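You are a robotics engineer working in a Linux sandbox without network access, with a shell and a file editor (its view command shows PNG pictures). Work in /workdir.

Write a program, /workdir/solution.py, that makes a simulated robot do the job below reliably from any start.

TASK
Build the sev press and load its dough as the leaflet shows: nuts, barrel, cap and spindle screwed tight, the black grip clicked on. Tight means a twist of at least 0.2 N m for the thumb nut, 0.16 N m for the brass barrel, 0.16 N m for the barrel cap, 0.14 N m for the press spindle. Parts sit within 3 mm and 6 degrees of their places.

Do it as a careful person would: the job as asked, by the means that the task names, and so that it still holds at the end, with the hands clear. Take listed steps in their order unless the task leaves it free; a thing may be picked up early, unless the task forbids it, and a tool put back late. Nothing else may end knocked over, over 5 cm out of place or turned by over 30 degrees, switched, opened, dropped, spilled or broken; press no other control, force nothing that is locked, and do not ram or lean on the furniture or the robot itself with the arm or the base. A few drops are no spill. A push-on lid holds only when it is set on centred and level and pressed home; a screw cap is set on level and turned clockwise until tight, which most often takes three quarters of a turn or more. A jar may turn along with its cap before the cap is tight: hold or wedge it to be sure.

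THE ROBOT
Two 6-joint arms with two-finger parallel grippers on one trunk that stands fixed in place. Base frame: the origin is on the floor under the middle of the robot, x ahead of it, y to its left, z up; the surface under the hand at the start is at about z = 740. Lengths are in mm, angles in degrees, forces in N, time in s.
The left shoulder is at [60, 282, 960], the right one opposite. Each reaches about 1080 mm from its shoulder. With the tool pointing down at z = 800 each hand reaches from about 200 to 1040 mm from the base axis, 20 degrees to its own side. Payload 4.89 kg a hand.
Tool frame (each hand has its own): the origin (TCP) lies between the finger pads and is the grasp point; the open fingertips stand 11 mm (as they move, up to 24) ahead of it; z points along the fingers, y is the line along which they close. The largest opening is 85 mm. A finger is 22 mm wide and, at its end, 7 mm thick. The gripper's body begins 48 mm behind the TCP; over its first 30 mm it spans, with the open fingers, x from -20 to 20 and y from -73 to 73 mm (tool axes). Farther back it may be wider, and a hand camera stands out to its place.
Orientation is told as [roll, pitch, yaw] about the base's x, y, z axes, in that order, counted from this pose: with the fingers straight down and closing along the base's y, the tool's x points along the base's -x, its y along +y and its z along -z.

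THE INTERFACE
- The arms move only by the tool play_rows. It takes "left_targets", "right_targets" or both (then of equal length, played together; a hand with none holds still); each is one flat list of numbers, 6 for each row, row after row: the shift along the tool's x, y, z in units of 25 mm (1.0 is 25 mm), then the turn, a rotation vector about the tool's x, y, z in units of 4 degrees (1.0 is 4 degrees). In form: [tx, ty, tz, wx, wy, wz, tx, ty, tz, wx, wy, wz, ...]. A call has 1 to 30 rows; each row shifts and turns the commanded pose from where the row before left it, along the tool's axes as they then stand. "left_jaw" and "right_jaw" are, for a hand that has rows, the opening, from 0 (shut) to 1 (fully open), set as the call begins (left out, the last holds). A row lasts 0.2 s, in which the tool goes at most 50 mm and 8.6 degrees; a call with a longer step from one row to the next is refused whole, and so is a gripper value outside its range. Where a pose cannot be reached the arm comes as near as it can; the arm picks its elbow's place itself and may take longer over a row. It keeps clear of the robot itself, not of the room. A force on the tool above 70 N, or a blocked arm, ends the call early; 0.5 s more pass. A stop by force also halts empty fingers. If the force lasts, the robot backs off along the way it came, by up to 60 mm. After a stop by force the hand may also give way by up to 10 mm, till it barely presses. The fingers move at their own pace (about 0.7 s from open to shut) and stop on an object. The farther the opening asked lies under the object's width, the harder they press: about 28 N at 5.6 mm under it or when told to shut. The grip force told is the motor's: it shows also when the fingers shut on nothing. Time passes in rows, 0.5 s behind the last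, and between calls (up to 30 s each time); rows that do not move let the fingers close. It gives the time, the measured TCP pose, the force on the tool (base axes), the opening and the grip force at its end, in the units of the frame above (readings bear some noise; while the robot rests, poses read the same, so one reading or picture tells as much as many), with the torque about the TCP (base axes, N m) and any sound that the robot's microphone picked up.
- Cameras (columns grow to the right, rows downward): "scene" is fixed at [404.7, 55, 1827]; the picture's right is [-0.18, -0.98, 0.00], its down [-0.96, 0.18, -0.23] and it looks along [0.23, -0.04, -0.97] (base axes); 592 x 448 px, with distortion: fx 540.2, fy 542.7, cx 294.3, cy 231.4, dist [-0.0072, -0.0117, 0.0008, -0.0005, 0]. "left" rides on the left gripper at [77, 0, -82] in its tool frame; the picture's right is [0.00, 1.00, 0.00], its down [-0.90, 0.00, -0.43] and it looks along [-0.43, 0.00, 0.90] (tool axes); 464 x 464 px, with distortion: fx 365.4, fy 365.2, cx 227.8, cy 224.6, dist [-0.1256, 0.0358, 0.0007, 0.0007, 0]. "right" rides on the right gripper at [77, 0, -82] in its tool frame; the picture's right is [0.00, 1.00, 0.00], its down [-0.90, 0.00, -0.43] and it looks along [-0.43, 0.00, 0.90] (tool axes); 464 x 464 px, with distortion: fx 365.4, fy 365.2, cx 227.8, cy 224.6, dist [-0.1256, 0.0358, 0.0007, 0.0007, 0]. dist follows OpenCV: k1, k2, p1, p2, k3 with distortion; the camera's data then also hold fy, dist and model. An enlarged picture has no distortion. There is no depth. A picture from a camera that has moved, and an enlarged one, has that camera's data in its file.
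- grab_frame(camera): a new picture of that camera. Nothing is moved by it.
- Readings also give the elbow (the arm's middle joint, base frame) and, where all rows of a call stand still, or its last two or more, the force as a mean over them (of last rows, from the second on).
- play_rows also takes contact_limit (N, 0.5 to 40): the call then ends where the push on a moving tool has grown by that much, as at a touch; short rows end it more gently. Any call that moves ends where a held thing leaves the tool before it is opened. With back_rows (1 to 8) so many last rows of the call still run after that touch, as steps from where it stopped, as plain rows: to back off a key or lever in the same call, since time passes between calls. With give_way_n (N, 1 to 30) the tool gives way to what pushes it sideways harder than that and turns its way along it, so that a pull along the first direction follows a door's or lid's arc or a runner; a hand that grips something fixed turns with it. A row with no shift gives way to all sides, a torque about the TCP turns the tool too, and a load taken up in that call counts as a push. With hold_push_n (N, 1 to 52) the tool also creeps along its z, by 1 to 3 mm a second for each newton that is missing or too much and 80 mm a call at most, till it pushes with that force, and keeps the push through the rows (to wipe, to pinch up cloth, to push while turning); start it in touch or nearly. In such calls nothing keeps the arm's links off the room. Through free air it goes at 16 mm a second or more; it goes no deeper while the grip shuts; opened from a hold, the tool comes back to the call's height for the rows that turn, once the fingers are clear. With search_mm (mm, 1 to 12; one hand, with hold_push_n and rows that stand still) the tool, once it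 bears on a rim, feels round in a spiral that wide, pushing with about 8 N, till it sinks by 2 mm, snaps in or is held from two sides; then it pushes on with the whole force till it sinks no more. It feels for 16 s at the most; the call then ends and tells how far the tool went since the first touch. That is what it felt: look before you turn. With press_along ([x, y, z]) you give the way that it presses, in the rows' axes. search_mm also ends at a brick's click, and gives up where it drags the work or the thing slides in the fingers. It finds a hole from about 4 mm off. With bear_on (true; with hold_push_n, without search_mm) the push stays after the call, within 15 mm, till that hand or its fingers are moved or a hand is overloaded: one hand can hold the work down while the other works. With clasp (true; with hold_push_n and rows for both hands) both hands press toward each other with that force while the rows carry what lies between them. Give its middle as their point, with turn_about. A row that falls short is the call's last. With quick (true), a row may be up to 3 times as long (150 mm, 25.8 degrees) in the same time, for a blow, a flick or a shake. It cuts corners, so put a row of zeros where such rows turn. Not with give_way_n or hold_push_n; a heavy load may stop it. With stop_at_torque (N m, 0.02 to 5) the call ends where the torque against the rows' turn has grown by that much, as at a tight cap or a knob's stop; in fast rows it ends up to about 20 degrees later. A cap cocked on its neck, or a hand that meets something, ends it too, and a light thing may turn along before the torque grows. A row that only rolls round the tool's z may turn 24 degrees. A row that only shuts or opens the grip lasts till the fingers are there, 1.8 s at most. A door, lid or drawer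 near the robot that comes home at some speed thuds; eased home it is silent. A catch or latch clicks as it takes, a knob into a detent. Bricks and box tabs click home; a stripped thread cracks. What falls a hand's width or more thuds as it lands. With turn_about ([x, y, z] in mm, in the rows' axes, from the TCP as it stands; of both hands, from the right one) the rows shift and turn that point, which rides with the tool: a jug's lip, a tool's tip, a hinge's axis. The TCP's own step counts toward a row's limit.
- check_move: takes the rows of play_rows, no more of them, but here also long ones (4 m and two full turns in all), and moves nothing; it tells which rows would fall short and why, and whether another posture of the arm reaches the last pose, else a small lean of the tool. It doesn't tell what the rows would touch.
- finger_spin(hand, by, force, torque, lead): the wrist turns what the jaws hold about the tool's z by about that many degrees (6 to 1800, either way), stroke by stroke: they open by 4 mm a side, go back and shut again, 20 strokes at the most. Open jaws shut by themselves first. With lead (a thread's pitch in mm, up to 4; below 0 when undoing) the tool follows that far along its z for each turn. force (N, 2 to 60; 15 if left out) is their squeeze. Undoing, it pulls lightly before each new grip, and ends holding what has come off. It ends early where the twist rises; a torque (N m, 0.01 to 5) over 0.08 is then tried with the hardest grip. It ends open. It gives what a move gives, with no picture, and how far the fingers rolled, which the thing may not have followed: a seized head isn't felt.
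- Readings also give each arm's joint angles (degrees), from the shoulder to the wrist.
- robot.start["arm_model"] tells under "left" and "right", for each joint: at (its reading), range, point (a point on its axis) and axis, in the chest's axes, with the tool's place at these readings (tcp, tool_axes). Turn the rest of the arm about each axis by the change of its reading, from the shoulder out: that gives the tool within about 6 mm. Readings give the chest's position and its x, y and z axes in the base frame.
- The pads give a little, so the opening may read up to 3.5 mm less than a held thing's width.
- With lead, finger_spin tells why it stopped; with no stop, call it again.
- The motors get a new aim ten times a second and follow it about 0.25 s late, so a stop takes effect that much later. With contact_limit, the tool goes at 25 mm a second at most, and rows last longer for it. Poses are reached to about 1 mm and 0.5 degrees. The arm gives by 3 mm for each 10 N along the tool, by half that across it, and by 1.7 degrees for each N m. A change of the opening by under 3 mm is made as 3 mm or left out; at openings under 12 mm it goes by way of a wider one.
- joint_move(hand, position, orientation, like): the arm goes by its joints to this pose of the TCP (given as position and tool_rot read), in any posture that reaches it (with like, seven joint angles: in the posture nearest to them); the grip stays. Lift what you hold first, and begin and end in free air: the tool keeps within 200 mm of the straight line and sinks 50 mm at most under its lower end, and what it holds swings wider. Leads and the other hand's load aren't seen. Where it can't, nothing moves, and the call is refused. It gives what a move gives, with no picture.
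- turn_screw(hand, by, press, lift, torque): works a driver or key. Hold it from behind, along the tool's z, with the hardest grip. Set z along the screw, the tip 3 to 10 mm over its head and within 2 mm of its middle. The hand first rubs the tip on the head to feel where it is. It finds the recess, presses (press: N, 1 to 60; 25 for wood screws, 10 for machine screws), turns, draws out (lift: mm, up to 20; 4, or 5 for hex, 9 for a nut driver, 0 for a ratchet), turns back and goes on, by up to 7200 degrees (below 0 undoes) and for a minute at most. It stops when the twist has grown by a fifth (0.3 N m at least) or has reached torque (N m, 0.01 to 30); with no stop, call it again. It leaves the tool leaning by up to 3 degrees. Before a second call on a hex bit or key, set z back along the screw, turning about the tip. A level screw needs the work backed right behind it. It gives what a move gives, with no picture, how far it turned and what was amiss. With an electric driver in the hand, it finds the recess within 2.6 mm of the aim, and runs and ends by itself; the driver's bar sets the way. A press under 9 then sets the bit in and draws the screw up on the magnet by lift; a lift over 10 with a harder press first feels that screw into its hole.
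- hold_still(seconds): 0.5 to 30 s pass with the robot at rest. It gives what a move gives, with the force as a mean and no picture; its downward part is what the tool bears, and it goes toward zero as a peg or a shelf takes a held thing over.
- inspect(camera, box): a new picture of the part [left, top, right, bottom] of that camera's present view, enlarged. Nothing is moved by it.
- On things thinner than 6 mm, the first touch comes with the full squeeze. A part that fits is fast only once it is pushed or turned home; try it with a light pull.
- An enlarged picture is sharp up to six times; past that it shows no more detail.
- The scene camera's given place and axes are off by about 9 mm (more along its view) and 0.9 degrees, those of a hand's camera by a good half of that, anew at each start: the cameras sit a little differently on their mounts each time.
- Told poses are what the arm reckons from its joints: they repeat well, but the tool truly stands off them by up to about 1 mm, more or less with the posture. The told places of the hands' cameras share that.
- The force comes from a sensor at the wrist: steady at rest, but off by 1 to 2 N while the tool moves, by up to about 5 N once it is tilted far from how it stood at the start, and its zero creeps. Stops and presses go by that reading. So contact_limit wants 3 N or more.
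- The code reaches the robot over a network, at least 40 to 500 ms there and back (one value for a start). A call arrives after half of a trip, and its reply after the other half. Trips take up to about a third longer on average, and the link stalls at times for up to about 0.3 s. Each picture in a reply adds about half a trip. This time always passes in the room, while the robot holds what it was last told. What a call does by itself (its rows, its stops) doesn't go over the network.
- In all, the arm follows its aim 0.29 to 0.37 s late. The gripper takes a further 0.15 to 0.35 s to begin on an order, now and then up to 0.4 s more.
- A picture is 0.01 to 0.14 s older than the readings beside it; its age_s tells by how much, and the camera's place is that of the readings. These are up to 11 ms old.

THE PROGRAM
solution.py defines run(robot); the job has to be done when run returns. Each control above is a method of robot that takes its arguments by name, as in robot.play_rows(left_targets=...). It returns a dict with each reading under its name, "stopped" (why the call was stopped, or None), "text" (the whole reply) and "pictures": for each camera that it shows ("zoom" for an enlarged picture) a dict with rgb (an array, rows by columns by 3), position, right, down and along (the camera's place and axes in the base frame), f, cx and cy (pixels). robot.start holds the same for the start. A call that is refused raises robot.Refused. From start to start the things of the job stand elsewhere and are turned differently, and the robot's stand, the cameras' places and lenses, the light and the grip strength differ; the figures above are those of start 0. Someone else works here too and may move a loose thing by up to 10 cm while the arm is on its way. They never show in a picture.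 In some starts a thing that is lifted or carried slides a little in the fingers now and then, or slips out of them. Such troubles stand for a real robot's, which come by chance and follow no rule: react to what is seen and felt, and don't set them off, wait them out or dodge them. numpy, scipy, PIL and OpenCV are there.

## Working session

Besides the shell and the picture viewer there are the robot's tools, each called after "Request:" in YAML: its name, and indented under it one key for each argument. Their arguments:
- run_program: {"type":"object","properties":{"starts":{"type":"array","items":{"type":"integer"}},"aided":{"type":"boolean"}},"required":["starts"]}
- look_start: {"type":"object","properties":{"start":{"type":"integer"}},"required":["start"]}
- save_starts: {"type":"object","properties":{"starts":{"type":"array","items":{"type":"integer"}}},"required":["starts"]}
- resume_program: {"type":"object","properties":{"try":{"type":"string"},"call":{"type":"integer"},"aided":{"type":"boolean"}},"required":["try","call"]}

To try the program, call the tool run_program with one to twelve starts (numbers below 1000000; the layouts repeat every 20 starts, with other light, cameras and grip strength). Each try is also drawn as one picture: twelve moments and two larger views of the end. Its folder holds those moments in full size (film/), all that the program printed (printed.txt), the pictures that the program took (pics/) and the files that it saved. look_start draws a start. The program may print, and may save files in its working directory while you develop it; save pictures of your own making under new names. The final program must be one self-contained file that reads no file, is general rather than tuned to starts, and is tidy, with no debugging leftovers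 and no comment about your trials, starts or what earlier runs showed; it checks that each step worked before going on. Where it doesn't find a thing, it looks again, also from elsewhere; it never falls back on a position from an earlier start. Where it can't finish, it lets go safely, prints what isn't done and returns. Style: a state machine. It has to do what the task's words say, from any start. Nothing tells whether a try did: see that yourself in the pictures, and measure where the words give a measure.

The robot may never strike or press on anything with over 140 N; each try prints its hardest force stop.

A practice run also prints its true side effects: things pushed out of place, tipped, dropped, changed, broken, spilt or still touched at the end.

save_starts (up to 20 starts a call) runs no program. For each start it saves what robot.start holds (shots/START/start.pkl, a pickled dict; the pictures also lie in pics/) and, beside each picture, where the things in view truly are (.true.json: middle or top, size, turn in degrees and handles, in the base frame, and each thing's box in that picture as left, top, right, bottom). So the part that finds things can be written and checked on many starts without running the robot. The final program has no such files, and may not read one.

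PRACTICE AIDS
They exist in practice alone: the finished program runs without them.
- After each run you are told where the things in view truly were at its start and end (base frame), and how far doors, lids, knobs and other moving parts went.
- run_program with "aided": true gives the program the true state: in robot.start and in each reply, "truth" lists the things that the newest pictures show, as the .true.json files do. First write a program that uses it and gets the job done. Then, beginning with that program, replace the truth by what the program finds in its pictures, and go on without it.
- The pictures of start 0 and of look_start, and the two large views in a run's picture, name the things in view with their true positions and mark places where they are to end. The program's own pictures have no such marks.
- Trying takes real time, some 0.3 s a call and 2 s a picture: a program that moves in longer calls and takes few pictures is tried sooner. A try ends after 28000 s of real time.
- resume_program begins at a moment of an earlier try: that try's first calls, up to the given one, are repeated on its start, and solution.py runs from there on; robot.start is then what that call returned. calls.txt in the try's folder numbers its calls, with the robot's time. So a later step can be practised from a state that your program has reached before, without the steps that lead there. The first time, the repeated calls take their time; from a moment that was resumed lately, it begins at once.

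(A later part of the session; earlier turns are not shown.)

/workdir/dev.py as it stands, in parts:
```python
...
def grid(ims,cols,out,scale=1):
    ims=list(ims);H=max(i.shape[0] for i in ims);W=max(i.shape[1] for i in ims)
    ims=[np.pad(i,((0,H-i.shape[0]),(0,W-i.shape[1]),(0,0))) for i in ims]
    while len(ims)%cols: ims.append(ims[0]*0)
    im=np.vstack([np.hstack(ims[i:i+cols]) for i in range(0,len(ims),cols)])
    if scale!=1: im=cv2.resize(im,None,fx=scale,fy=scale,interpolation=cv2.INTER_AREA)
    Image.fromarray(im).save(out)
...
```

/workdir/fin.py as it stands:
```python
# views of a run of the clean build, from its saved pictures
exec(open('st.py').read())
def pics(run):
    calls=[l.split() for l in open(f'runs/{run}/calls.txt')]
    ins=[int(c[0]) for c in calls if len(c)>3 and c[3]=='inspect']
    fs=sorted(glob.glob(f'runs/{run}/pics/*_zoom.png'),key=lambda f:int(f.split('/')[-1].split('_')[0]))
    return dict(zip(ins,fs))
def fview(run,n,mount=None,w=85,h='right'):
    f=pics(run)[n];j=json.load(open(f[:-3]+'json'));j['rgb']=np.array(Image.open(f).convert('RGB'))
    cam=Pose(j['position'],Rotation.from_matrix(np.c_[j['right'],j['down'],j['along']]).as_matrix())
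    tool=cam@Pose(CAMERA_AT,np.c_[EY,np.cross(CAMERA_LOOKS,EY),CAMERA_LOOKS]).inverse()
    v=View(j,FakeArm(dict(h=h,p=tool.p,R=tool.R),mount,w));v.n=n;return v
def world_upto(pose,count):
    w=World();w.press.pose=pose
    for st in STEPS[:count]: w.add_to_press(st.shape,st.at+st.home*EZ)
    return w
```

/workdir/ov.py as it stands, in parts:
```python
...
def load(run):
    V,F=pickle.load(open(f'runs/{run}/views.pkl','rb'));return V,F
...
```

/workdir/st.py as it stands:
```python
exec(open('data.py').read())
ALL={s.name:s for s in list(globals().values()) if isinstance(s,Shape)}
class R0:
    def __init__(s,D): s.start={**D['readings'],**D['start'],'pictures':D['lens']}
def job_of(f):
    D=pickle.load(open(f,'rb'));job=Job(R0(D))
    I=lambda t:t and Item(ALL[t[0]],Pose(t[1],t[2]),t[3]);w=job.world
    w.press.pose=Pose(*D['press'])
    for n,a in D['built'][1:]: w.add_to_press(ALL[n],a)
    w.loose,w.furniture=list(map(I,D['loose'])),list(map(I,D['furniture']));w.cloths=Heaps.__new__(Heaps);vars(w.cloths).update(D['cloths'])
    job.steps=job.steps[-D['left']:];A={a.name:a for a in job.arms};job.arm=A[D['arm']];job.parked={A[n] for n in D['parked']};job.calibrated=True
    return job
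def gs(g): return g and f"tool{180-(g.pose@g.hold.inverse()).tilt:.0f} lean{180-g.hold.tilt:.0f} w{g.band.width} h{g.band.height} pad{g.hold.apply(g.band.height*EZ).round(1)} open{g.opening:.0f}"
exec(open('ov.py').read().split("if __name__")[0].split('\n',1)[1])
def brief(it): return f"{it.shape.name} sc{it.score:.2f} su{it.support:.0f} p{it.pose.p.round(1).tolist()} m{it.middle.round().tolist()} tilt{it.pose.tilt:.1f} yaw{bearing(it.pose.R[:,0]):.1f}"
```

Request:
run_program:
  starts: [162,163,164,165,166,167,168,169,170,171]

```text
start 162: the program ran to its end; ended at 987 s after 533 calls; force stops 0; side effects: none; picture: runs/031_start162/film.png
truly, at the start (base frame, mm): press base middle [638.0, 153.0, 774.0], turned -87.0 degrees; catch dish middle [692.0, 313.0, 761.0], turned 34.0 degrees; leg sleeve middle [587.0, 284.0, 770.0], turned -89.0 degrees; leg sleeve middle [558.0, 456.0, 770.0], turned 138.0 degrees; leg sleeve middle [614.0, 436.0, 770.0], turned 21.0 degrees; three-armed cradle middle [722.0, 470.0, 760.0], turned -114.0 degrees; steel die middle [490.0, -24.0, 753.0], turned -50.0 degrees; dough roll middle [609.0, -247.0, 768.0], turned 87.0 degrees; white piston middle [606.0, -44.0, 760.0], turned 139.0 degrees; thumb nut middle [527.0, 282.0, 756.0], turned -89.0 degrees; thumb nut middle [526.0, 342.0, 756.0], turned -89.0 degrees; thumb nut middle [514.0, 434.0, 756.0], turned -53.0 degrees; brass barrel middle [685.0, -227.0, 782.0], turned -153.0 degrees; barrel cap middle [540.0, -135.0, 759.0], turned -90.0 degrees; press spindle middle [720.0, -45.0, 783.0], turned -90.0 degrees; black hand grip middle [380.0, -166.0, 753.0], turned 109.0 degrees
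truly, at the end (base frame, mm): press base middle [638.0, 153.0, 774.0], turned -87.0 degrees; catch dish middle [638.0, 153.0, 764.0], turned 35.0 degrees; leg sleeve middle [698.0, 156.0, 773.0], turned -113.0 degrees; leg sleeve middle [604.0, 203.0, 773.0], turned 154.0 degrees; leg sleeve middle [611.0, 100.0, 773.0], turned -21.0 degrees; three-armed cradle middle [653.0, 154.0, 801.0], turned -86.0 degrees; thumb nut middle [698.0, 156.0, 809.0], turned -102.0 degrees; thumb nut middle [611.0, 99.0, 809.0], turned -117.0 degrees; thumb nut middle [605.0, 203.0, 809.0], turned -27.0 degrees; brass barrel middle [638.0, 153.0, 835.0], turned -119.0 degrees; barrel cap middle [638.0, 153.0, 871.0], turned -65.0 degrees; black hand grip middle [638.0, 153.0, 937.0], turned 124.0 degrees; yellow t-shirt middle [583.0, -491.0, 772.0], its own corners (two of the hem, then the upper outer ends) [[504.0, -495.0, 741.0], [576.0, -487.0, 741.0], [632.0, -589.0, 741.0], [528.0, -414.0, 741.0]], the middle of its top edge [667.0, -514.0, 745.0], 21% lying open; leg board middle [630.0, 390.0, 748.0], turned -89.0 degrees; blue napkin middle [592.0, 718.0, 765.0], its own corners [[550.0, 726.0, 741.0], [588.0, 828.0, 741.0], [542.0, 737.0, 789.0], [657.0, 594.0, 743.0]], 21% lying open
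catch dish: fitted
leg sleeve: fitted
leg sleeve: fitted
leg sleeve: fitted
cradle: fitted
thumb nut: it is not where it was seen
thumb nut: fitted
thumb nut: fitted
thumb nut: fitted
steel die: fitted
brass barrel: fitted
dough roll: fitted
white piston: fitted
barrel cap: fitted
press spindle: fitted
black hand grip: fitted
The press is built and loaded.

start 163: the program ran to its end; ended at 998 s after 509 calls; force stops 0; side effects: none; picture: runs/031_start163/film.png
truly, at the start (base frame, mm): press base middle [688.0, 155.0, 774.0], turned -4.0 degrees; catch dish middle [736.0, 317.0, 761.0], turned 144.0 degrees; leg sleeve middle [635.0, 290.0, 770.0], turned -90.0 degrees; leg sleeve middle [661.0, 507.0, 770.0], turned -95.0 degrees; leg sleeve middle [614.0, 392.0, 770.0], turned 154.0 degrees; three-armed cradle middle [772.0, 473.0, 762.0], turned 114.0 degrees; steel die middle [540.0, -27.0, 754.0], turned 51.0 degrees; dough roll middle [761.0, -155.0, 768.0], turned -171.0 degrees; white piston middle [624.0, -25.0, 760.0], turned -10.0 degrees; thumb nut middle [575.0, 290.0, 756.0], turned -90.0 degrees; thumb nut middle [575.0, 350.0, 756.0], turned -90.0 degrees; thumb nut middle [575.0, 410.0, 756.0], turned -90.0 degrees; brass barrel middle [783.0, -228.0, 782.0], turned 78.0 degrees; barrel cap middle [577.0, -120.0, 759.0], turned 65.0 degrees; press spindle middle [703.0, -289.0, 750.0], turned -89.0 degrees; black hand grip middle [449.0, -247.0, 753.0], turned -105.0 degrees
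truly, at the end (base frame, mm): press base middle [687.0, 154.0, 774.0], turned -4.0 degrees; catch dish middle [687.0, 155.0, 764.0], turned 101.0 degrees; leg sleeve middle [691.0, 214.0, 773.0], turned -98.0 degrees; leg sleeve middle [737.0, 121.0, 773.0], turned -127.0 degrees; leg sleeve middle [634.0, 128.0, 773.0], turned 134.0 degrees; three-armed cradle middle [674.0, 148.0, 801.0], turned 116.0 degrees; thumb nut middle [691.0, 214.0, 809.0], turned -106.0 degrees; thumb nut middle [737.0, 121.0, 809.0], turned -106.0 degrees; thumb nut middle [633.0, 128.0, 809.0], turned -120.0 degrees; brass barrel middle [687.0, 155.0, 836.0], turned 112.0 degrees; barrel cap middle [687.0, 155.0, 871.0], turned 93.0 degrees; press spindle middle [687.0, 155.0, 900.0], turned 56.0 degrees; black hand grip middle [687.0, 155.0, 937.0], turned -79.0 degrees; yellow t-shirt middle [633.0, -491.0, 772.0], its own corners (two of the hem, then the upper outer ends) [[554.0, -495.0, 741.0], [626.0, -487.0, 741.0], [682.0, -589.0, 741.0], [578.0, -414.0, 741.0]], the middle of its top edge [717.0, -514.0, 745.0], 21% lying open; leg board middle [680.0, 395.0, 748.0], turned -90.0 degrees; blue napkin middle [642.0, 718.0, 765.0], its own corners [[600.0, 726.0, 741.0], [638.0, 828.0, 741.0], [592.0, 737.0, 789.0], [707.0, 594.0, 743.0]], 21% lying open
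catch dish: fitted
leg sleeve: fitted
leg sleeve: fitted
leg sleeve: fitted
cradle: fitted
thumb nut: fitted
thumb nut: fitted
thumb nut: fitted
steel die: fitted
brass barrel: fitted
dough roll: fitted
white piston: fitted
barrel cap: fitted
press spindle: fitted
black hand grip: fitted
The press is built and loaded.

start 164: the program ran to its end; ended at 895 s after 514 calls; force stops 0; side effects: none; picture: runs/031_start164/film.png
truly, at the start (base frame, mm): press base middle [639.0, 84.0, 774.0], turned -104.0 degrees; catch dish middle [715.0, 260.0, 761.0], turned -90.0 degrees; leg sleeve middle [630.0, 252.0, 770.0], turned 34.0 degrees; leg sleeve middle [585.0, 295.0, 770.0], turned -90.0 degrees; leg sleeve middle [592.0, 435.0, 770.0], turned -50.0 degrees; three-armed cradle middle [696.0, 422.0, 764.0], turned -6.0 degrees; steel die middle [535.0, -95.0, 755.0], turned -90.0 degrees; dough roll middle [639.0, -262.0, 768.0], turned -41.0 degrees; white piston middle [604.0, -91.0, 760.0], turned -29.0 degrees; thumb nut middle [546.0, 222.0, 756.0], turned 2.0 degrees; thumb nut middle [525.0, 300.0, 756.0], turned -90.0 degrees; thumb nut middle [522.0, 394.0, 756.0], turned 10.0 degrees; brass barrel middle [742.0, -213.0, 782.0], turned 134.0 degrees; barrel cap middle [556.0, -182.0, 759.0], turned -96.0 degrees; press spindle middle [723.0, -63.0, 759.0], turned 17.0 degrees; black hand grip middle [399.0, -176.0, 753.0], turned -109.0 degrees
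truly, at the end (base frame, mm): press base middle [638.0, 84.0, 774.0], turned -104.0 degrees; catch dish middle [638.0, 84.0, 764.0], turned -102.0 degrees; leg sleeve middle [596.0, 41.0, 773.0], turned -8.0 degrees; leg sleeve middle [696.0, 69.0, 773.0], turned -140.0 degrees; leg sleeve middle [621.0, 141.0, 773.0], turned -37.0 degrees; three-armed cradle middle [634.0, 98.0, 801.0], turned 16.0 degrees; thumb nut middle [596.0, 41.0, 809.0], turned -32.0 degrees; thumb nut middle [696.0, 69.0, 809.0], turned -119.0 degrees; thumb nut middle [621.0, 142.0, 809.0], turned -11.0 degrees; brass barrel middle [638.0, 84.0, 836.0], turned 166.0 degrees; barrel cap middle [638.0, 84.0, 871.0], turned -76.0 degrees; press spindle middle [638.0, 84.0, 900.0], turned 95.0 degrees; black hand grip middle [638.0, 84.0, 937.0], turned -88.0 degrees; yellow t-shirt middle [583.0, -541.0, 772.0], its own corners (two of the hem, then the upper outer ends) [[504.0, -545.0, 741.0], [576.0, -537.0, 741.0], [632.0, -639.0, 741.0], [528.0, -464.0, 741.0]], the middle of its top edge [667.0, -564.0, 745.0], 21% lying open; blue napkin middle [592.0, 668.0, 765.0], its own corners [[550.0, 676.0, 741.0], [588.0, 778.0, 741.0], [542.0, 687.0, 789.0], [657.0, 544.0, 743.0]], 21% lying open; leg board middle [630.0, 345.0, 748.0], turned -90.0 degrees
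catch dish: fitted
leg sleeve: fitted
leg sleeve: fitted
leg sleeve: fitted
cradle: fitted
thumb nut: fitted
thumb nut: fitted
thumb nut: fitted
steel die: fitted
brass barrel: fitted
dough roll: fitted
white piston: fitted
barrel cap: fitted
press spindle: fitted
black hand grip: fitted
The press is built and loaded.

start 165: the program ran to its end; ended at 1191 s after 684 calls; force stops 0; side effects: none; picture: runs/031_start165/film.png
truly, at the start (base frame, mm): press base middle [706.0, 94.0, 774.0], turned -100.0 degrees; catch dish middle [765.0, 260.0, 761.0], turned -90.0 degrees; leg sleeve middle [635.0, 240.0, 770.0], turned -90.0 degrees; leg sleeve middle [589.0, 391.0, 770.0], turned -34.0 degrees; leg sleeve middle [700.0, 307.0, 770.0], turned -173.0 degrees; three-armed cradle middle [758.0, 433.0, 763.0], turned -139.0 degrees; steel die middle [585.0, -95.0, 755.0], turned -90.0 degrees; dough roll middle [782.0, -286.0, 768.0], turned 146.0 degrees; white piston middle [675.0, -95.0, 760.0], turned -90.0 degrees; thumb nut middle [575.0, 240.0, 756.0], turned -90.0 degrees; thumb nut middle [577.0, 313.0, 756.0], turned 77.0 degrees; thumb nut middle [552.0, 444.0, 756.0], turned -16.0 degrees; brass barrel middle [670.0, -279.0, 782.0], turned -111.0 degrees; barrel cap middle [554.0, -185.0, 759.0], turned 34.0 degrees; press spindle middle [744.0, -96.0, 759.0], turned -129.0 degrees; black hand grip middle [407.0, -265.0, 753.0], turned 176.0 degrees
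truly, at the end (base frame, mm): press base middle [706.0, 95.0, 774.0], turned -100.0 degrees; catch dish middle [706.0, 94.0, 764.0], turned -94.0 degrees; leg sleeve middle [667.0, 49.0, 773.0], turned -124.0 degrees; leg sleeve middle [765.0, 84.0, 773.0], turned -92.0 degrees; leg sleeve middle [685.0, 151.0, 773.0], turned -165.0 degrees; three-armed cradle middle [720.0, 92.0, 801.0], turned -100.0 degrees; thumb nut middle [685.0, 151.0, 809.0], turned -116.0 degrees; thumb nut middle [765.0, 84.0, 809.0], turned 50.0 degrees; thumb nut middle [667.0, 48.0, 809.0], turned -9.0 degrees; brass barrel middle [705.0, 94.0, 836.0], turned -78.0 degrees; barrel cap middle [705.0, 94.0, 872.0], turned 59.0 degrees; press spindle middle [705.0, 94.0, 900.0], turned 54.0 degrees; black hand grip middle [705.0, 94.0, 937.0], turned -160.0 degrees; yellow t-shirt middle [633.0, -541.0, 772.0], its own corners (two of the hem, then the upper outer ends) [[554.0, -545.0, 741.0], [626.0, -537.0, 741.0], [682.0, -639.0, 741.0], [578.0, -464.0, 741.0]], the middle of its top edge [717.0, -564.0, 745.0], 21% lying open; blue napkin middle [642.0, 668.0, 765.0], its own corners [[600.0, 676.0, 741.0], [638.0, 778.0, 741.0], [592.0, 687.0, 789.0], [707.0, 544.0, 743.0]], 21% lying open; leg board middle [680.0, 345.0, 748.0], turned -90.0 degrees
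catch dish: fitted
leg sleeve: fitted
leg sleeve: fitted
leg sleeve: fitted
cradle: a move was stopped (stopped in row 10 (left hand): the held thing left the tool; the commanded pose is now the measured one)
catch dish: fitted
cradle: it slipped out of the fingers
cradle: fitted
thumb nut: it did not come up with the hand
thumb nut: fitted
thumb nut: a move was stopped (stopped in row 6 (left hand): the held thing left the tool; the commanded pose is now the measured one)
thumb nut: fitted
thumb nut: fitted
steel die: fitted
brass barrel: fitted
dough roll: fitted
white piston: fitted
barrel cap: fitted
press spindle: fitted
black hand grip: fitted
The press is built and loaded.

start 166: the program ran to its end; ended at 935 s after 545 calls; force stops 0; side effects: none; picture: runs/031_start166/film.png
truly, at the start (base frame, mm): press base middle [739.0, 143.0, 774.0], turned -18.0 degrees; catch dish middle [815.0, 310.0, 761.0], turned -90.0 degrees; leg sleeve middle [748.0, 562.0, 748.0], turned 1.0 degrees; leg sleeve middle [711.0, 390.0, 770.0], turned -10.0 degrees; leg sleeve middle [702.0, 513.0, 770.0], turned -75.0 degrees; three-armed cradle middle [795.0, 445.0, 764.0], turned -90.0 degrees; steel die middle [635.0, -45.0, 755.0], turned -90.0 degrees; dough roll middle [775.0, -256.0, 768.0], turned 59.0 degrees; white piston middle [725.0, -45.0, 760.0], turned -90.0 degrees; thumb nut middle [625.0, 290.0, 756.0], turned -90.0 degrees; thumb nut middle [625.0, 350.0, 756.0], turned -90.0 degrees; thumb nut middle [627.0, 476.0, 756.0], turned 118.0 degrees; brass barrel middle [809.0, -137.0, 782.0], turned -84.0 degrees; barrel cap middle [640.0, -135.0, 759.0], turned -90.0 degrees; press spindle middle [827.0, 60.0, 751.0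], turned -61.0 degrees; black hand grip middle [547.0, -140.0, 753.0], turned -28.0 degrees
truly, at the end (base frame, mm): press base middle [739.0, 142.0, 774.0], turned -17.0 degrees; catch dish middle [739.0, 142.0, 764.0], turned -53.0 degrees; leg sleeve middle [756.0, 199.0, 773.0], turned 108.0 degrees; leg sleeve middle [780.0, 98.0, 773.0], turned -33.0 degrees; leg sleeve middle [680.0, 129.0, 773.0], turned -106.0 degrees; three-armed cradle middle [749.0, 131.0, 801.0], turned -137.0 degrees; thumb nut middle [757.0, 200.0, 809.0], turned -92.0 degrees; thumb nut middle [680.0, 129.0, 809.0], turned -123.0 degrees; thumb nut middle [779.0, 98.0, 809.0], turned 72.0 degrees; brass barrel middle [739.0, 142.0, 836.0], turned -50.0 degrees; barrel cap middle [739.0, 142.0, 871.0], turned -62.0 degrees; press spindle middle [739.0, 142.0, 900.0], turned 47.0 degrees; black hand grip middle [739.0, 142.0, 937.0], turned -2.0 degrees; yellow t-shirt middle [683.0, -491.0, 772.0], its own corners (two of the hem, then the upper outer ends) [[604.0, -495.0, 741.0], [676.0, -487.0, 741.0], [732.0, -589.0, 741.0], [628.0, -414.0, 741.0]], the middle of its top edge [767.0, -514.0, 745.0], 21% lying open; leg board middle [730.0, 395.0, 748.0], turned -90.0 degrees
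catch dish: it is not where it was seen
catch dish: fitted
leg sleeve: fitted
leg sleeve: fitted
leg sleeve: fitted
cradle: fitted
thumb nut: fitted
thumb nut: fitted
thumb nut: fitted
steel die: fitted
brass barrel: fitted
dough roll: fitted
white piston: fitted
barrel cap: fitted
press spindle: fitted
black hand grip: fitted
The press is built and loaded.

start 167: the program ran to its end; ended at 1189 s after 586 calls; force stops 0; side effects: none; picture: runs/031_start167/film.png
truly, at the start (base frame, mm): press base middle [633.0, 91.0, 774.0], turned -98.0 degrees; catch dish middle [674.0, 295.0, 761.0], turned -153.0 degrees; leg sleeve middle [499.0, 402.0, 770.0], turned 102.0 degrees; leg sleeve middle [582.0, 307.0, 770.0], turned 48.0 degrees; leg sleeve middle [587.0, 345.0, 770.0], turned -90.0 degrees; three-armed cradle middle [682.0, 445.0, 761.0], turned 21.0 degrees; steel die middle [535.0, -95.0, 755.0], turned -90.0 degrees; dough roll middle [644.0, -167.0, 768.0], turned -106.0 degrees; white piston middle [625.0, -95.0, 760.0], turned -90.0 degrees; thumb nut middle [528.0, 235.0, 756.0], turned -90.0 degrees; thumb nut middle [528.0, 295.0, 756.0], turned -90.0 degrees; thumb nut middle [527.0, 355.0, 756.0], turned -90.0 degrees; brass barrel middle [745.0, -190.0, 782.0], turned 23.0 degrees; barrel cap middle [563.0, -175.0, 759.0], turned 98.0 degrees; press spindle middle [722.0, -58.0, 760.0], turned 167.0 degrees; black hand grip middle [376.0, -217.0, 753.0], turned 53.0 degrees
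truly, at the end (base frame, mm): press base middle [633.0, 91.0, 774.0], turned -98.0 degrees; catch dish middle [633.0, 91.0, 764.0], turned 151.0 degrees; leg sleeve middle [692.0, 81.0, 773.0], turned 118.0 degrees; leg sleeve middle [610.0, 146.0, 773.0], turned 37.0 degrees; leg sleeve middle [596.0, 43.0, 773.0], turned -122.0 degrees; three-armed cradle middle [627.0, 104.0, 801.0], turned 22.0 degrees; thumb nut middle [610.0, 146.0, 809.0], turned -97.0 degrees; thumb nut middle [596.0, 44.0, 809.0], turned -112.0 degrees; thumb nut middle [692.0, 82.0, 809.0], turned -120.0 degrees; brass barrel middle [633.0, 90.0, 835.0], turned 45.0 degrees; barrel cap middle [633.0, 90.0, 871.0], turned 127.0 degrees; black hand grip middle [633.0, 90.0, 937.0], turned 67.0 degrees; yellow t-shirt middle [583.0, -541.0, 772.0], its own corners (two of the hem, then the upper outer ends) [[504.0, -545.0, 741.0], [576.0, -537.0, 741.0], [632.0, -639.0, 741.0], [528.0, -464.0, 741.0]], the middle of its top edge [667.0, -564.0, 745.0], 21% lying open; blue napkin middle [592.0, 668.0, 765.0], its own corners [[550.0, 676.0, 741.0], [588.0, 778.0, 741.0], [542.0, 687.0, 789.0], [657.0, 544.0, 743.0]], 21% lying open; leg board middle [632.0, 340.0, 748.0], turned -90.0 degrees
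catch dish: a move was stopped (stopped in row 9 (left hand): the held thing left the tool; the commanded pose is now the measured one)
catch dish: fitted
leg sleeve: fitted
leg sleeve: fitted
leg sleeve: fitted
cradle: fitted
thumb nut: fitted
thumb nut: fitted
thumb nut: fitted
steel die: fitted
brass barrel: fitted
dough roll: fitted
white piston: fitted
barrel cap: fitted
press spindle: it is not where it was seen
press spindle: fitted
black hand grip: fitted
The press is built and loaded.

start 168: the program ran to its end; ended at 940 s after 563 calls; force stops 0; side effects: none; picture: runs/031_start168/film.png
truly, at the start (base frame, mm): press base middle [667.0, 21.0, 774.0], turned -101.0 degrees; catch dish middle [765.0, 224.0, 761.0], turned -86.0 degrees; leg sleeve middle [637.0, 195.0, 770.0], turned -86.0 degrees; leg sleeve middle [638.0, 375.0, 770.0], turned 0.0 degrees; leg sleeve middle [701.0, 269.0, 770.0], turned 93.0 degrees; three-armed cradle middle [759.0, 401.0, 762.0], turned -148.0 degrees; steel die middle [602.0, -138.0, 755.0], turned -100.0 degrees; dough roll middle [659.0, -222.0, 768.0], turned -156.0 degrees; white piston middle [675.0, -145.0, 760.0], turned -90.0 degrees; thumb nut middle [588.0, 170.0, 756.0], turned 78.0 degrees; thumb nut middle [573.0, 251.0, 756.0], turned -86.0 degrees; thumb nut middle [537.0, 352.0, 756.0], turned 84.0 degrees; brass barrel middle [807.0, -305.0, 782.0], turned 21.0 degrees; barrel cap middle [557.0, -225.0, 759.0], turned 42.0 degrees; press spindle middle [770.0, -145.0, 783.0], turned -90.0 degrees; black hand grip middle [460.0, -347.0, 753.0], turned -29.0 degrees
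truly, at the end (base frame, mm): press base middle [667.0, 21.0, 774.0], turned -102.0 degrees; catch dish middle [667.0, 21.0, 764.0], turned -93.0 degrees; leg sleeve middle [626.0, -23.0, 773.0], turned -124.0 degrees; leg sleeve middle [649.0, 78.0, 773.0], turned 8.0 degrees; leg sleeve middle [726.0, 9.0, 773.0], turned 51.0 degrees; three-armed cradle middle [657.0, 10.0, 801.0], turned 137.0 degrees; thumb nut middle [726.0, 8.0, 809.0], turned 63.0 degrees; thumb nut middle [649.0, 78.0, 809.0], turned -116.0 degrees; thumb nut middle [627.0, -23.0, 809.0], turned 36.0 degrees; brass barrel middle [667.0, 21.0, 835.0], turned 58.0 degrees; barrel cap middle [667.0, 21.0, 871.0], turned 67.0 degrees; press spindle middle [667.0, 21.0, 900.0], turned 110.0 degrees; black hand grip middle [667.0, 21.0, 937.0], turned 2.0 degrees; yellow t-shirt middle [633.0, -590.0, 772.0], its own corners (two of the hem, then the upper outer ends) [[554.0, -595.0, 741.0], [626.0, -587.0, 741.0], [682.0, -689.0, 741.0], [579.0, -513.0, 741.0]], the middle of its top edge [717.0, -613.0, 745.0], 21% lying open; blue napkin middle [641.0, 618.0, 765.0], its own corners [[600.0, 626.0, 741.0], [638.0, 728.0, 741.0], [592.0, 637.0, 789.0], [707.0, 494.0, 743.0]], 21% lying open; leg board middle [674.0, 303.0, 748.0], turned -86.0 degrees
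catch dish: fitted
leg sleeve: fitted
leg sleeve: fitted
leg sleeve: fitted
cradle: fitted
thumb nut: fitted
thumb nut: fitted
thumb nut: fitted
steel die: it is not where it was seen
steel die: it is not where it was seen
steel die: fitted
brass barrel: fitted
dough roll: fitted
white piston: fitted
barrel cap: fitted
press spindle: fitted
black hand grip: fitted
The press is built and loaded.

start 169: the program ran to its end; ended at 1340 s after 655 calls; force stops 0; side effects: none; picture: runs/031_start169/film.png
truly, at the start (base frame, mm): press base middle [718.0, 82.0, 774.0], turned -93.0 degrees; catch dish middle [765.0, 260.0, 761.0], turned -90.0 degrees; leg sleeve middle [673.0, 255.0, 770.0], turned 138.0 degrees; leg sleeve middle [642.0, 464.0, 770.0], turned -36.0 degrees; leg sleeve middle [646.0, 376.0, 770.0], turned -96.0 degrees; three-armed cradle middle [765.0, 392.0, 764.0], turned -116.0 degrees; steel die middle [603.0, -74.0, 755.0], turned 96.0 degrees; dough roll middle [651.0, -290.0, 768.0], turned 158.0 degrees; white piston middle [716.0, -95.0, 760.0], turned -179.0 degrees; thumb nut middle [575.0, 240.0, 756.0], turned -90.0 degrees; thumb nut middle [575.0, 300.0, 756.0], turned -90.0 degrees; thumb nut middle [617.0, 218.0, 756.0], turned 28.0 degrees; brass barrel middle [768.0, -202.0, 782.0], turned 173.0 degrees; barrel cap middle [609.0, -177.0, 759.0], turned 71.0 degrees; press spindle middle [806.0, -73.0, 761.0], turned -19.0 degrees; black hand grip middle [474.0, -239.0, 753.0], turned -40.0 degrees
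truly, at the end (base frame, mm): press base middle [719.0, 83.0, 774.0], turned -92.0 degrees; catch dish middle [719.0, 82.0, 764.0], turned -73.0 degrees; leg sleeve middle [779.0, 80.0, 773.0], turned 154.0 degrees; leg sleeve middle [687.0, 32.0, 773.0], turned -115.0 degrees; leg sleeve middle [691.0, 136.0, 773.0], turned -69.0 degrees; three-armed cradle middle [734.0, 82.0, 801.0], turned -92.0 degrees; thumb nut middle [779.0, 81.0, 809.0], turned -89.0 degrees; thumb nut middle [687.0, 32.0, 809.0], turned -106.0 degrees; thumb nut middle [691.0, 136.0, 809.0], turned 21.0 degrees; brass barrel middle [719.0, 83.0, 836.0], turned -163.0 degrees; barrel cap middle [719.0, 83.0, 871.0], turned 98.0 degrees; black hand grip middle [719.0, 83.0, 937.0], turned -17.0 degrees; yellow t-shirt middle [633.0, -541.0, 772.0], its own corners (two of the hem, then the upper outer ends) [[554.0, -545.0, 741.0], [626.0, -537.0, 741.0], [682.0, -639.0, 741.0], [578.0, -464.0, 741.0]], the middle of its top edge [717.0, -564.0, 745.0], 21% lying open; blue napkin middle [642.0, 668.0, 765.0], its own corners [[600.0, 676.0, 741.0], [638.0, 778.0, 741.0], [592.0, 687.0, 789.0], [707.0, 544.0, 743.0]], 21% lying open; leg board middle [680.0, 345.0, 748.0], turned -90.0 degrees
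catch dish: fitted
leg sleeve: fitted
leg sleeve: a move was stopped (stopped in row 8 (left hand): the held thing left the tool; the commanded pose is now the measured one)
catch dish: fitted
leg sleeve: a move was stopped (stopped in row 5 (left hand): the held thing left the tool; the commanded pose is now the measured one)
catch dish: fitted
leg sleeve: fitted
leg sleeve: fitted
cradle: fitted
thumb nut: fitted
thumb nut: fitted
thumb nut: fitted
steel die: fitted
brass barrel: fitted
dough roll: fitted
white piston: fitted
barrel cap: a move was stopped (stopped in row 9 (right hand): the held thing left the tool; the commanded pose is now the measured one)
barrel cap: fitted
press spindle: fitted
black hand grip: fitted
The press is built and loaded.

start 170: the program ran to its end; ended at 971 s after 566 calls; force stops 0; side effects: none; picture: runs/031_start170/film.png
truly, at the start (base frame, mm): press base middle [750.0, 98.0, 774.0], turned -87.0 degrees; catch dish middle [815.0, 260.0, 761.0], turned -90.0 degrees; leg sleeve middle [676.0, 255.0, 770.0], turned 160.0 degrees; leg sleeve middle [750.0, 267.0, 770.0], turned 38.0 degrees; leg sleeve middle [678.0, 301.0, 770.0], turned 94.0 degrees; three-armed cradle middle [823.0, 412.0, 761.0], turned -128.0 degrees; steel die middle [604.0, -97.0, 755.0], turned -37.0 degrees; dough roll middle [909.0, -182.0, 759.0], turned -88.0 degrees; white piston middle [803.0, -37.0, 756.0], turned 17.0 degrees; thumb nut middle [625.0, 240.0, 756.0], turned -90.0 degrees; thumb nut middle [625.0, 300.0, 756.0], turned -90.0 degrees; thumb nut middle [625.0, 342.0, 756.0], turned -21.0 degrees; brass barrel middle [676.0, -263.0, 782.0], turned 87.0 degrees; barrel cap middle [640.0, -185.0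, 759.0], turned -90.0 degrees; press spindle middle [767.0, -95.0, 760.0], turned 36.0 degrees; black hand grip middle [561.0, -222.0, 753.0], turned 88.0 degrees
truly, at the end (base frame, mm): press base middle [750.0, 98.0, 774.0], turned -87.0 degrees; catch dish middle [750.0, 98.0, 764.0], turned -86.0 degrees; leg sleeve middle [810.0, 101.0, 773.0], turned 137.0 degrees; leg sleeve middle [717.0, 148.0, 773.0], turned 70.0 degrees; leg sleeve middle [724.0, 44.0, 773.0], turned 71.0 degrees; three-armed cradle middle [743.0, 84.0, 801.0], turned 153.0 degrees; thumb nut middle [717.0, 148.0, 809.0], turned -39.0 degrees; thumb nut middle [810.0, 101.0, 809.0], turned -112.0 degrees; thumb nut middle [723.0, 44.0, 809.0], turned -36.0 degrees; brass barrel middle [750.0, 98.0, 835.0], turned 118.0 degrees; barrel cap middle [750.0, 98.0, 871.0], turned -64.0 degrees; press spindle middle [750.0, 98.0, 900.0], turned 32.0 degrees; black hand grip middle [750.0, 98.0, 937.0], turned 108.0 degrees; yellow t-shirt middle [683.0, -540.0, 772.0], its own corners (two of the hem, then the upper outer ends) [[604.0, -545.0, 741.0], [676.0, -537.0, 741.0], [732.0, -639.0, 741.0], [628.0, -463.0, 741.0]], the middle of its top edge [767.0, -563.0, 745.0], 21% lying open; blue napkin middle [691.0, 668.0, 765.0], its own corners [[650.0, 676.0, 741.0], [688.0, 778.0, 741.0], [642.0, 687.0, 789.0], [757.0, 544.0, 743.0]], 21% lying open
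catch dish: fitted
leg sleeve: fitted
leg sleeve: fitted
leg sleeve: fitted
cradle: fitted
thumb nut: it is not where it was seen
thumb nut: fitted
thumb nut: fitted
thumb nut: fitted
steel die: fitted
brass barrel: fitted
dough roll: fitted
white piston: fitted
barrel cap: fitted
press spindle: fitted
black hand grip: fitted
The press is built and loaded.

start 171: the program ran to its end; ended at 1108 s after 551 calls; force stops 0; side effects: none; picture: runs/031_start171/film.png
truly, at the start (base frame, mm): press base middle [707.0, 81.0, 774.0], turned 45.0 degrees; catch dish middle [815.0, 260.0, 761.0], turned -90.0 degrees; leg sleeve middle [628.0, 431.0, 770.0], turned -9.0 degrees; leg sleeve middle [769.0, 335.0, 770.0], turned 175.0 degrees; leg sleeve middle [681.0, 393.0, 770.0], turned 66.0 degrees; three-armed cradle middle [819.0, 449.0, 762.0], turned 62.0 degrees; steel die middle [618.0, -88.0, 755.0], turned -16.0 degrees; dough roll middle [711.0, -192.0, 768.0], turned 74.0 degrees; white piston middle [739.0, -98.0, 760.0], turned -72.0 degrees; thumb nut middle [625.0, 240.0, 756.0], turned -90.0 degrees; thumb nut middle [625.0, 300.0, 756.0], turned -90.0 degrees; thumb nut middle [729.0, 253.0, 756.0], turned -41.0 degrees; brass barrel middle [659.0, -282.0, 782.0], turned -138.0 degrees; barrel cap middle [640.0, -185.0, 759.0], turned -90.0 degrees; press spindle middle [849.0, -66.0, 760.0], turned -79.0 degrees; black hand grip middle [538.0, -250.0, 753.0], turned -34.0 degrees
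truly, at the end (base frame, mm): press base middle [706.0, 81.0, 774.0], turned 44.0 degrees; catch dish middle [706.0, 82.0, 764.0], turned -111.0 degrees; leg sleeve middle [689.0, 23.0, 773.0], turned -55.0 degrees; leg sleeve middle [765.0, 96.0, 773.0], turned 156.0 degrees; leg sleeve middle [664.0, 124.0, 773.0], turned 96.0 degrees; three-armed cradle middle [695.0, 92.0, 801.0], turned 44.0 degrees; steel die middle [706.0, 81.0, 808.0], turned -11.0 degrees; white piston middle [705.0, 81.0, 854.0], turned -54.0 degrees; thumb nut middle [690.0, 24.0, 809.0], turned -104.0 degrees; thumb nut middle [665.0, 124.0, 809.0], turned -105.0 degrees; thumb nut middle [765.0, 96.0, 809.0], turned -61.0 degrees; brass barrel middle [706.0, 81.0, 836.0], turned -101.0 degrees; barrel cap middle [706.0, 81.0, 871.0], turned -59.0 degrees; black hand grip middle [706.0, 81.0, 937.0], turned -15.0 degrees; yellow t-shirt middle [683.0, -541.0, 772.0], its own corners (two of the hem, then the upper outer ends) [[604.0, -545.0, 741.0], [676.0, -537.0, 741.0], [732.0, -639.0, 741.0], [628.0, -464.0, 741.0]], the middle of its top edge [767.0, -564.0, 745.0], 21% lying open; blue napkin middle [692.0, 668.0, 765.0], its own corners [[650.0, 676.0, 741.0], [688.0, 778.0, 741.0], [642.0, 687.0, 789.0], [757.0, 544.0, 743.0]], 21% lying open
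catch dish: it is not where it was seen
catch dish: fitted
leg sleeve: fitted
leg sleeve: fitted
leg sleeve: fitted
cradle: fitted
thumb nut: fitted
thumb nut: fitted
thumb nut: fitted
steel die: fitted
brass barrel: fitted
dough roll: fitted
white piston: fitted
barrel cap: fitted
press spindle: fitted
black hand grip: fitted
The press is built and loaded.
```

```bash
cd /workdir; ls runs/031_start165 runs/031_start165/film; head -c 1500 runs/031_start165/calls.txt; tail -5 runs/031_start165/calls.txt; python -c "
from PIL import Image
import glob
for f in sorted(glob.glob('runs/031_start165/film/*'))+['runs/031_start165/film.png']: print(f,Image.open(f).size if f.endswith('png') else '')"
```

```text
runs/031_start165:
calls.txt
film
film.png
pics
printed.txt
solution.py

runs/031_start165/film:
00_0s.png
01_43s.png
02_96s.png
03_139s.png
04_195s.png
05_292s.png
06_367s.png
07_523s.png
08_730s.png
09_952s.png
10_1058s.png
11_1191s.png
1 1.8 s play_rows
2 1.9 s inspect
3 2.1 s inspect
4 3.6 s play_rows
5 3.7 s inspect
6 3.9 s inspect
7 5.4 s play_rows
8 5.5 s inspect
9 5.7 s inspect
10 7.1 s play_rows
11 7.3 s inspect
12 7.5 s inspect
13 9.7 s play_rows
14 9.8 s inspect
15 10.0 s inspect
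16 11.6 s play_rows
17 11.7 s inspect
18 12.0 s inspect
19 13.4 s play_rows
20 13.6 s inspect
21 13.8 s inspect
22 15.3 s play_rows
23 15.4 s inspect
24 15.6 s inspect
25 22.6 s play_rows
26 22.8 s inspect
27 24.6 s play_rows
28 24.8 s inspect
29 26.6 s play_rows
30 26.7 s inspect
31 29.0 s play_rows
32 29.1 s inspect
33 31.6 s play_rows
34 31.8 s inspect
35 38.3 s play_rows
36 41.3 s play_rows
37 41.5 s inspect
38 43.3 s play_rows
39 43.5 s inspect
40 45.3 s play_rows
41 45.4 s inspect
42 47.6 s play_rows
43 47.7 s inspect
44 50.2 s play_rows
45 50.3 s inspect
46 82.5 s play_rows
47 82.6 s inspect
48 84.7 s play_rows
49 84.8 s inspect
50 86.7 s play_rows
51 86.8 s inspect
52 89.9 s play_rows
53 90.9 s play_rows
54 91.9 s play_rows
55 93.9 s play_rows
56 95.5 s play_rows
57 98.6 s play_rows
58 98.7 s inspect
59 99.2 s inspect
60 100.3 s play_rows
61 101.9 s play_rows
62 104.1 s play_rows
63 105.5 s play_rows
64 106.9 s play_rows
65 107.9 s play_rows
66 108.0 s inspect
67 108.2 s inspect
68 110.4 s play_rows
69 110.6 s inspect
70 112.7 s play_rows
71 112.8 s inspect
72 115.5 s play_rows
73 115.6 s inspect
74 118.7 s play_rows
75 120.1 s play_rows
76 121.6 s play_rows
77 124.8 s play_rows
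78 124.9 s inspect
79 125.2 s inspect680 1184.0 s play_rows
681 1185.6 s play_rows
682 1185.7 s inspect
683 1186.0 s inspect
684 1191.0 s play_rows
runs/031_start165/film/00_0s.png (640, 400)
runs/031_start165/film/01_43s.png (640, 400)
runs/031_start165/film/02_96s.png (640, 400)
runs/031_start165/film/03_139s.png (640, 400)
runs/031_start165/film/04_195s.png (640, 400)
runs/031_start165/film/05_292s.png (640, 400)
runs/031_start165/film/06_367s.png (640, 400)
runs/031_start165/film/07_523s.png (640, 400)
runs/031_start165/film/08_730s.png (640, 400)
runs/031_start165/film/09_952s.png (640, 400)
runs/031_start165/film/10_1058s.png (640, 400)
runs/031_start165/film/11_1191s.png (640, 400)
runs/031_start165/film.png (1280, 1000)
```

View /workdir/runs/031_start165/film.png

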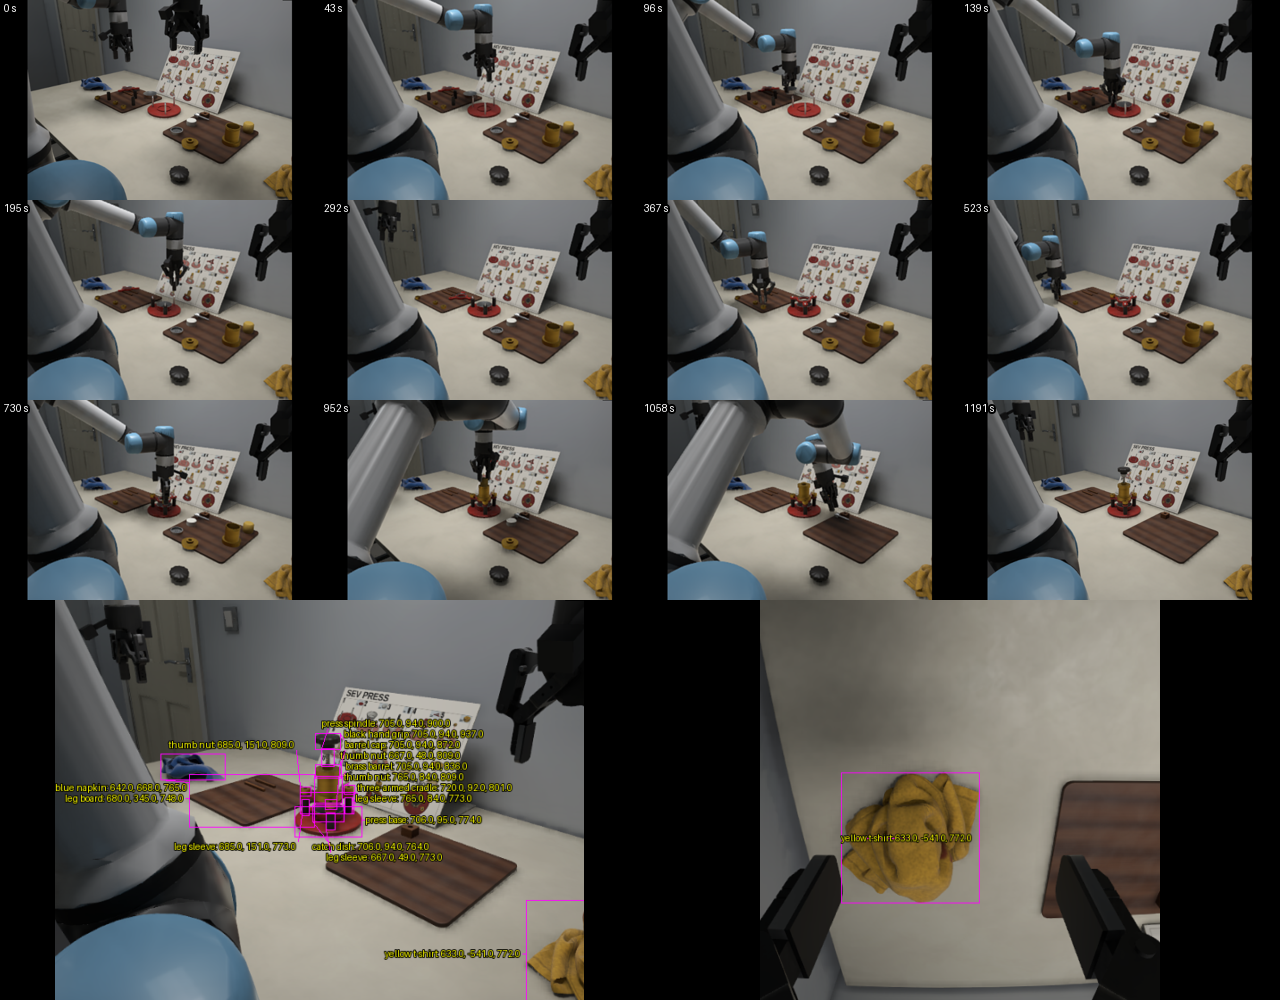

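```bash
cd /workdir && cat > inner.py <<'EOF'
# for clean-build runs: the last check pictures of die, dough and piston, and the end view
exec(open('fin.py').read())
import sys
rows=[]
for a in sys.argv[1:]:
    run,x,y=a.split(':');axis=np.array([float(x),float(y)]);P=pics(run);best={}
    for n,f in P.items():
        if n+1 not in P: continue
        j=json.load(open(f[:-3]+'json'));W,H=Image.open(f).size
        ray=np.array(j['along'])+np.array(j['right'])*(W/2-j['cx'])/j['f']+np.array(j['down'])*(H/2-j['cy'])/j['f'];p=np.array(j['position'])
        for name,z,dz in (('die',808,156),('dough',824,186),('piston',854,162)):
            t=(z-p[2])/ray[2];hit=p+t*ray
            if np.linalg.norm(hit[:2]-axis)<7 and abs(p[2]-z-dz)<2.5 and j['f']>500: best[name]=(n,f)
    row=[]
    for name in ('die','dough','piston'):
        im=np.array(Image.open(best[name][1]).convert('RGB').resize((200,200))) if name in best else np.zeros((200,200,3),np.uint8)
        im=(np.sqrt(im/255.)*255).astype(np.uint8)
        row.append(tag(im,f"{run[9:]} {name} {best.get(name,[''])[0]}"))
    e=np.array(Image.open(sorted(glob.glob(f'runs/{run}/film/*'))[-1]).convert('RGB'))[60:300,200:480]
    row.append(cv2.resize(e,(233,200)));rows.append(np.hstack(row))
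grid(rows,2,'v/a.png')
EOF
python inner.py 031_start162:638:153 031_start163:687:155 031_start164:638:84 031_start165:705:94 031_start166:739:142 031_start167:633:90 031_start168:667:21 031_start169:719:83 031_start170:750:98 031_start171:706:81
```

```text
(no output)
```

View /workdir/v/a.png

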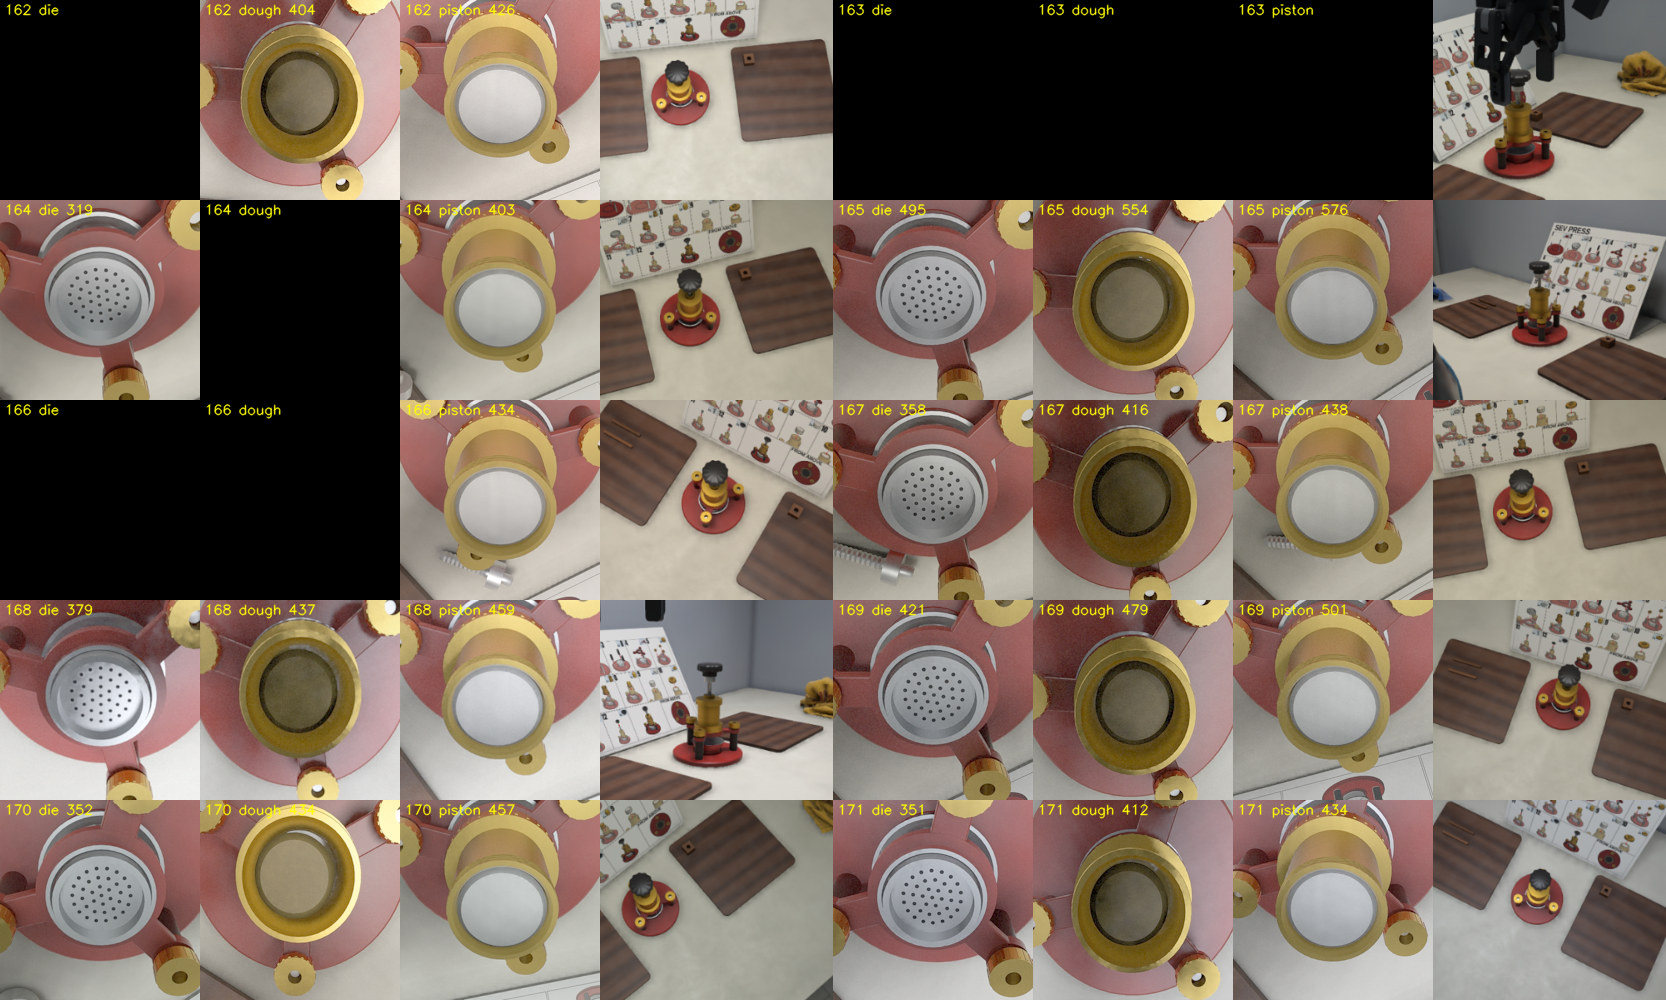

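```bash
cd /workdir && sed -i 's/<7 and abs(p\[2\]-z-dz)<2.5/<14 and abs(p[2]-z-dz)<8/' inner.py && python inner.py 031_start162:638:153 031_start163:687:155 031_start164:638:84 031_start166:739:142
```

```text
(no output)
```

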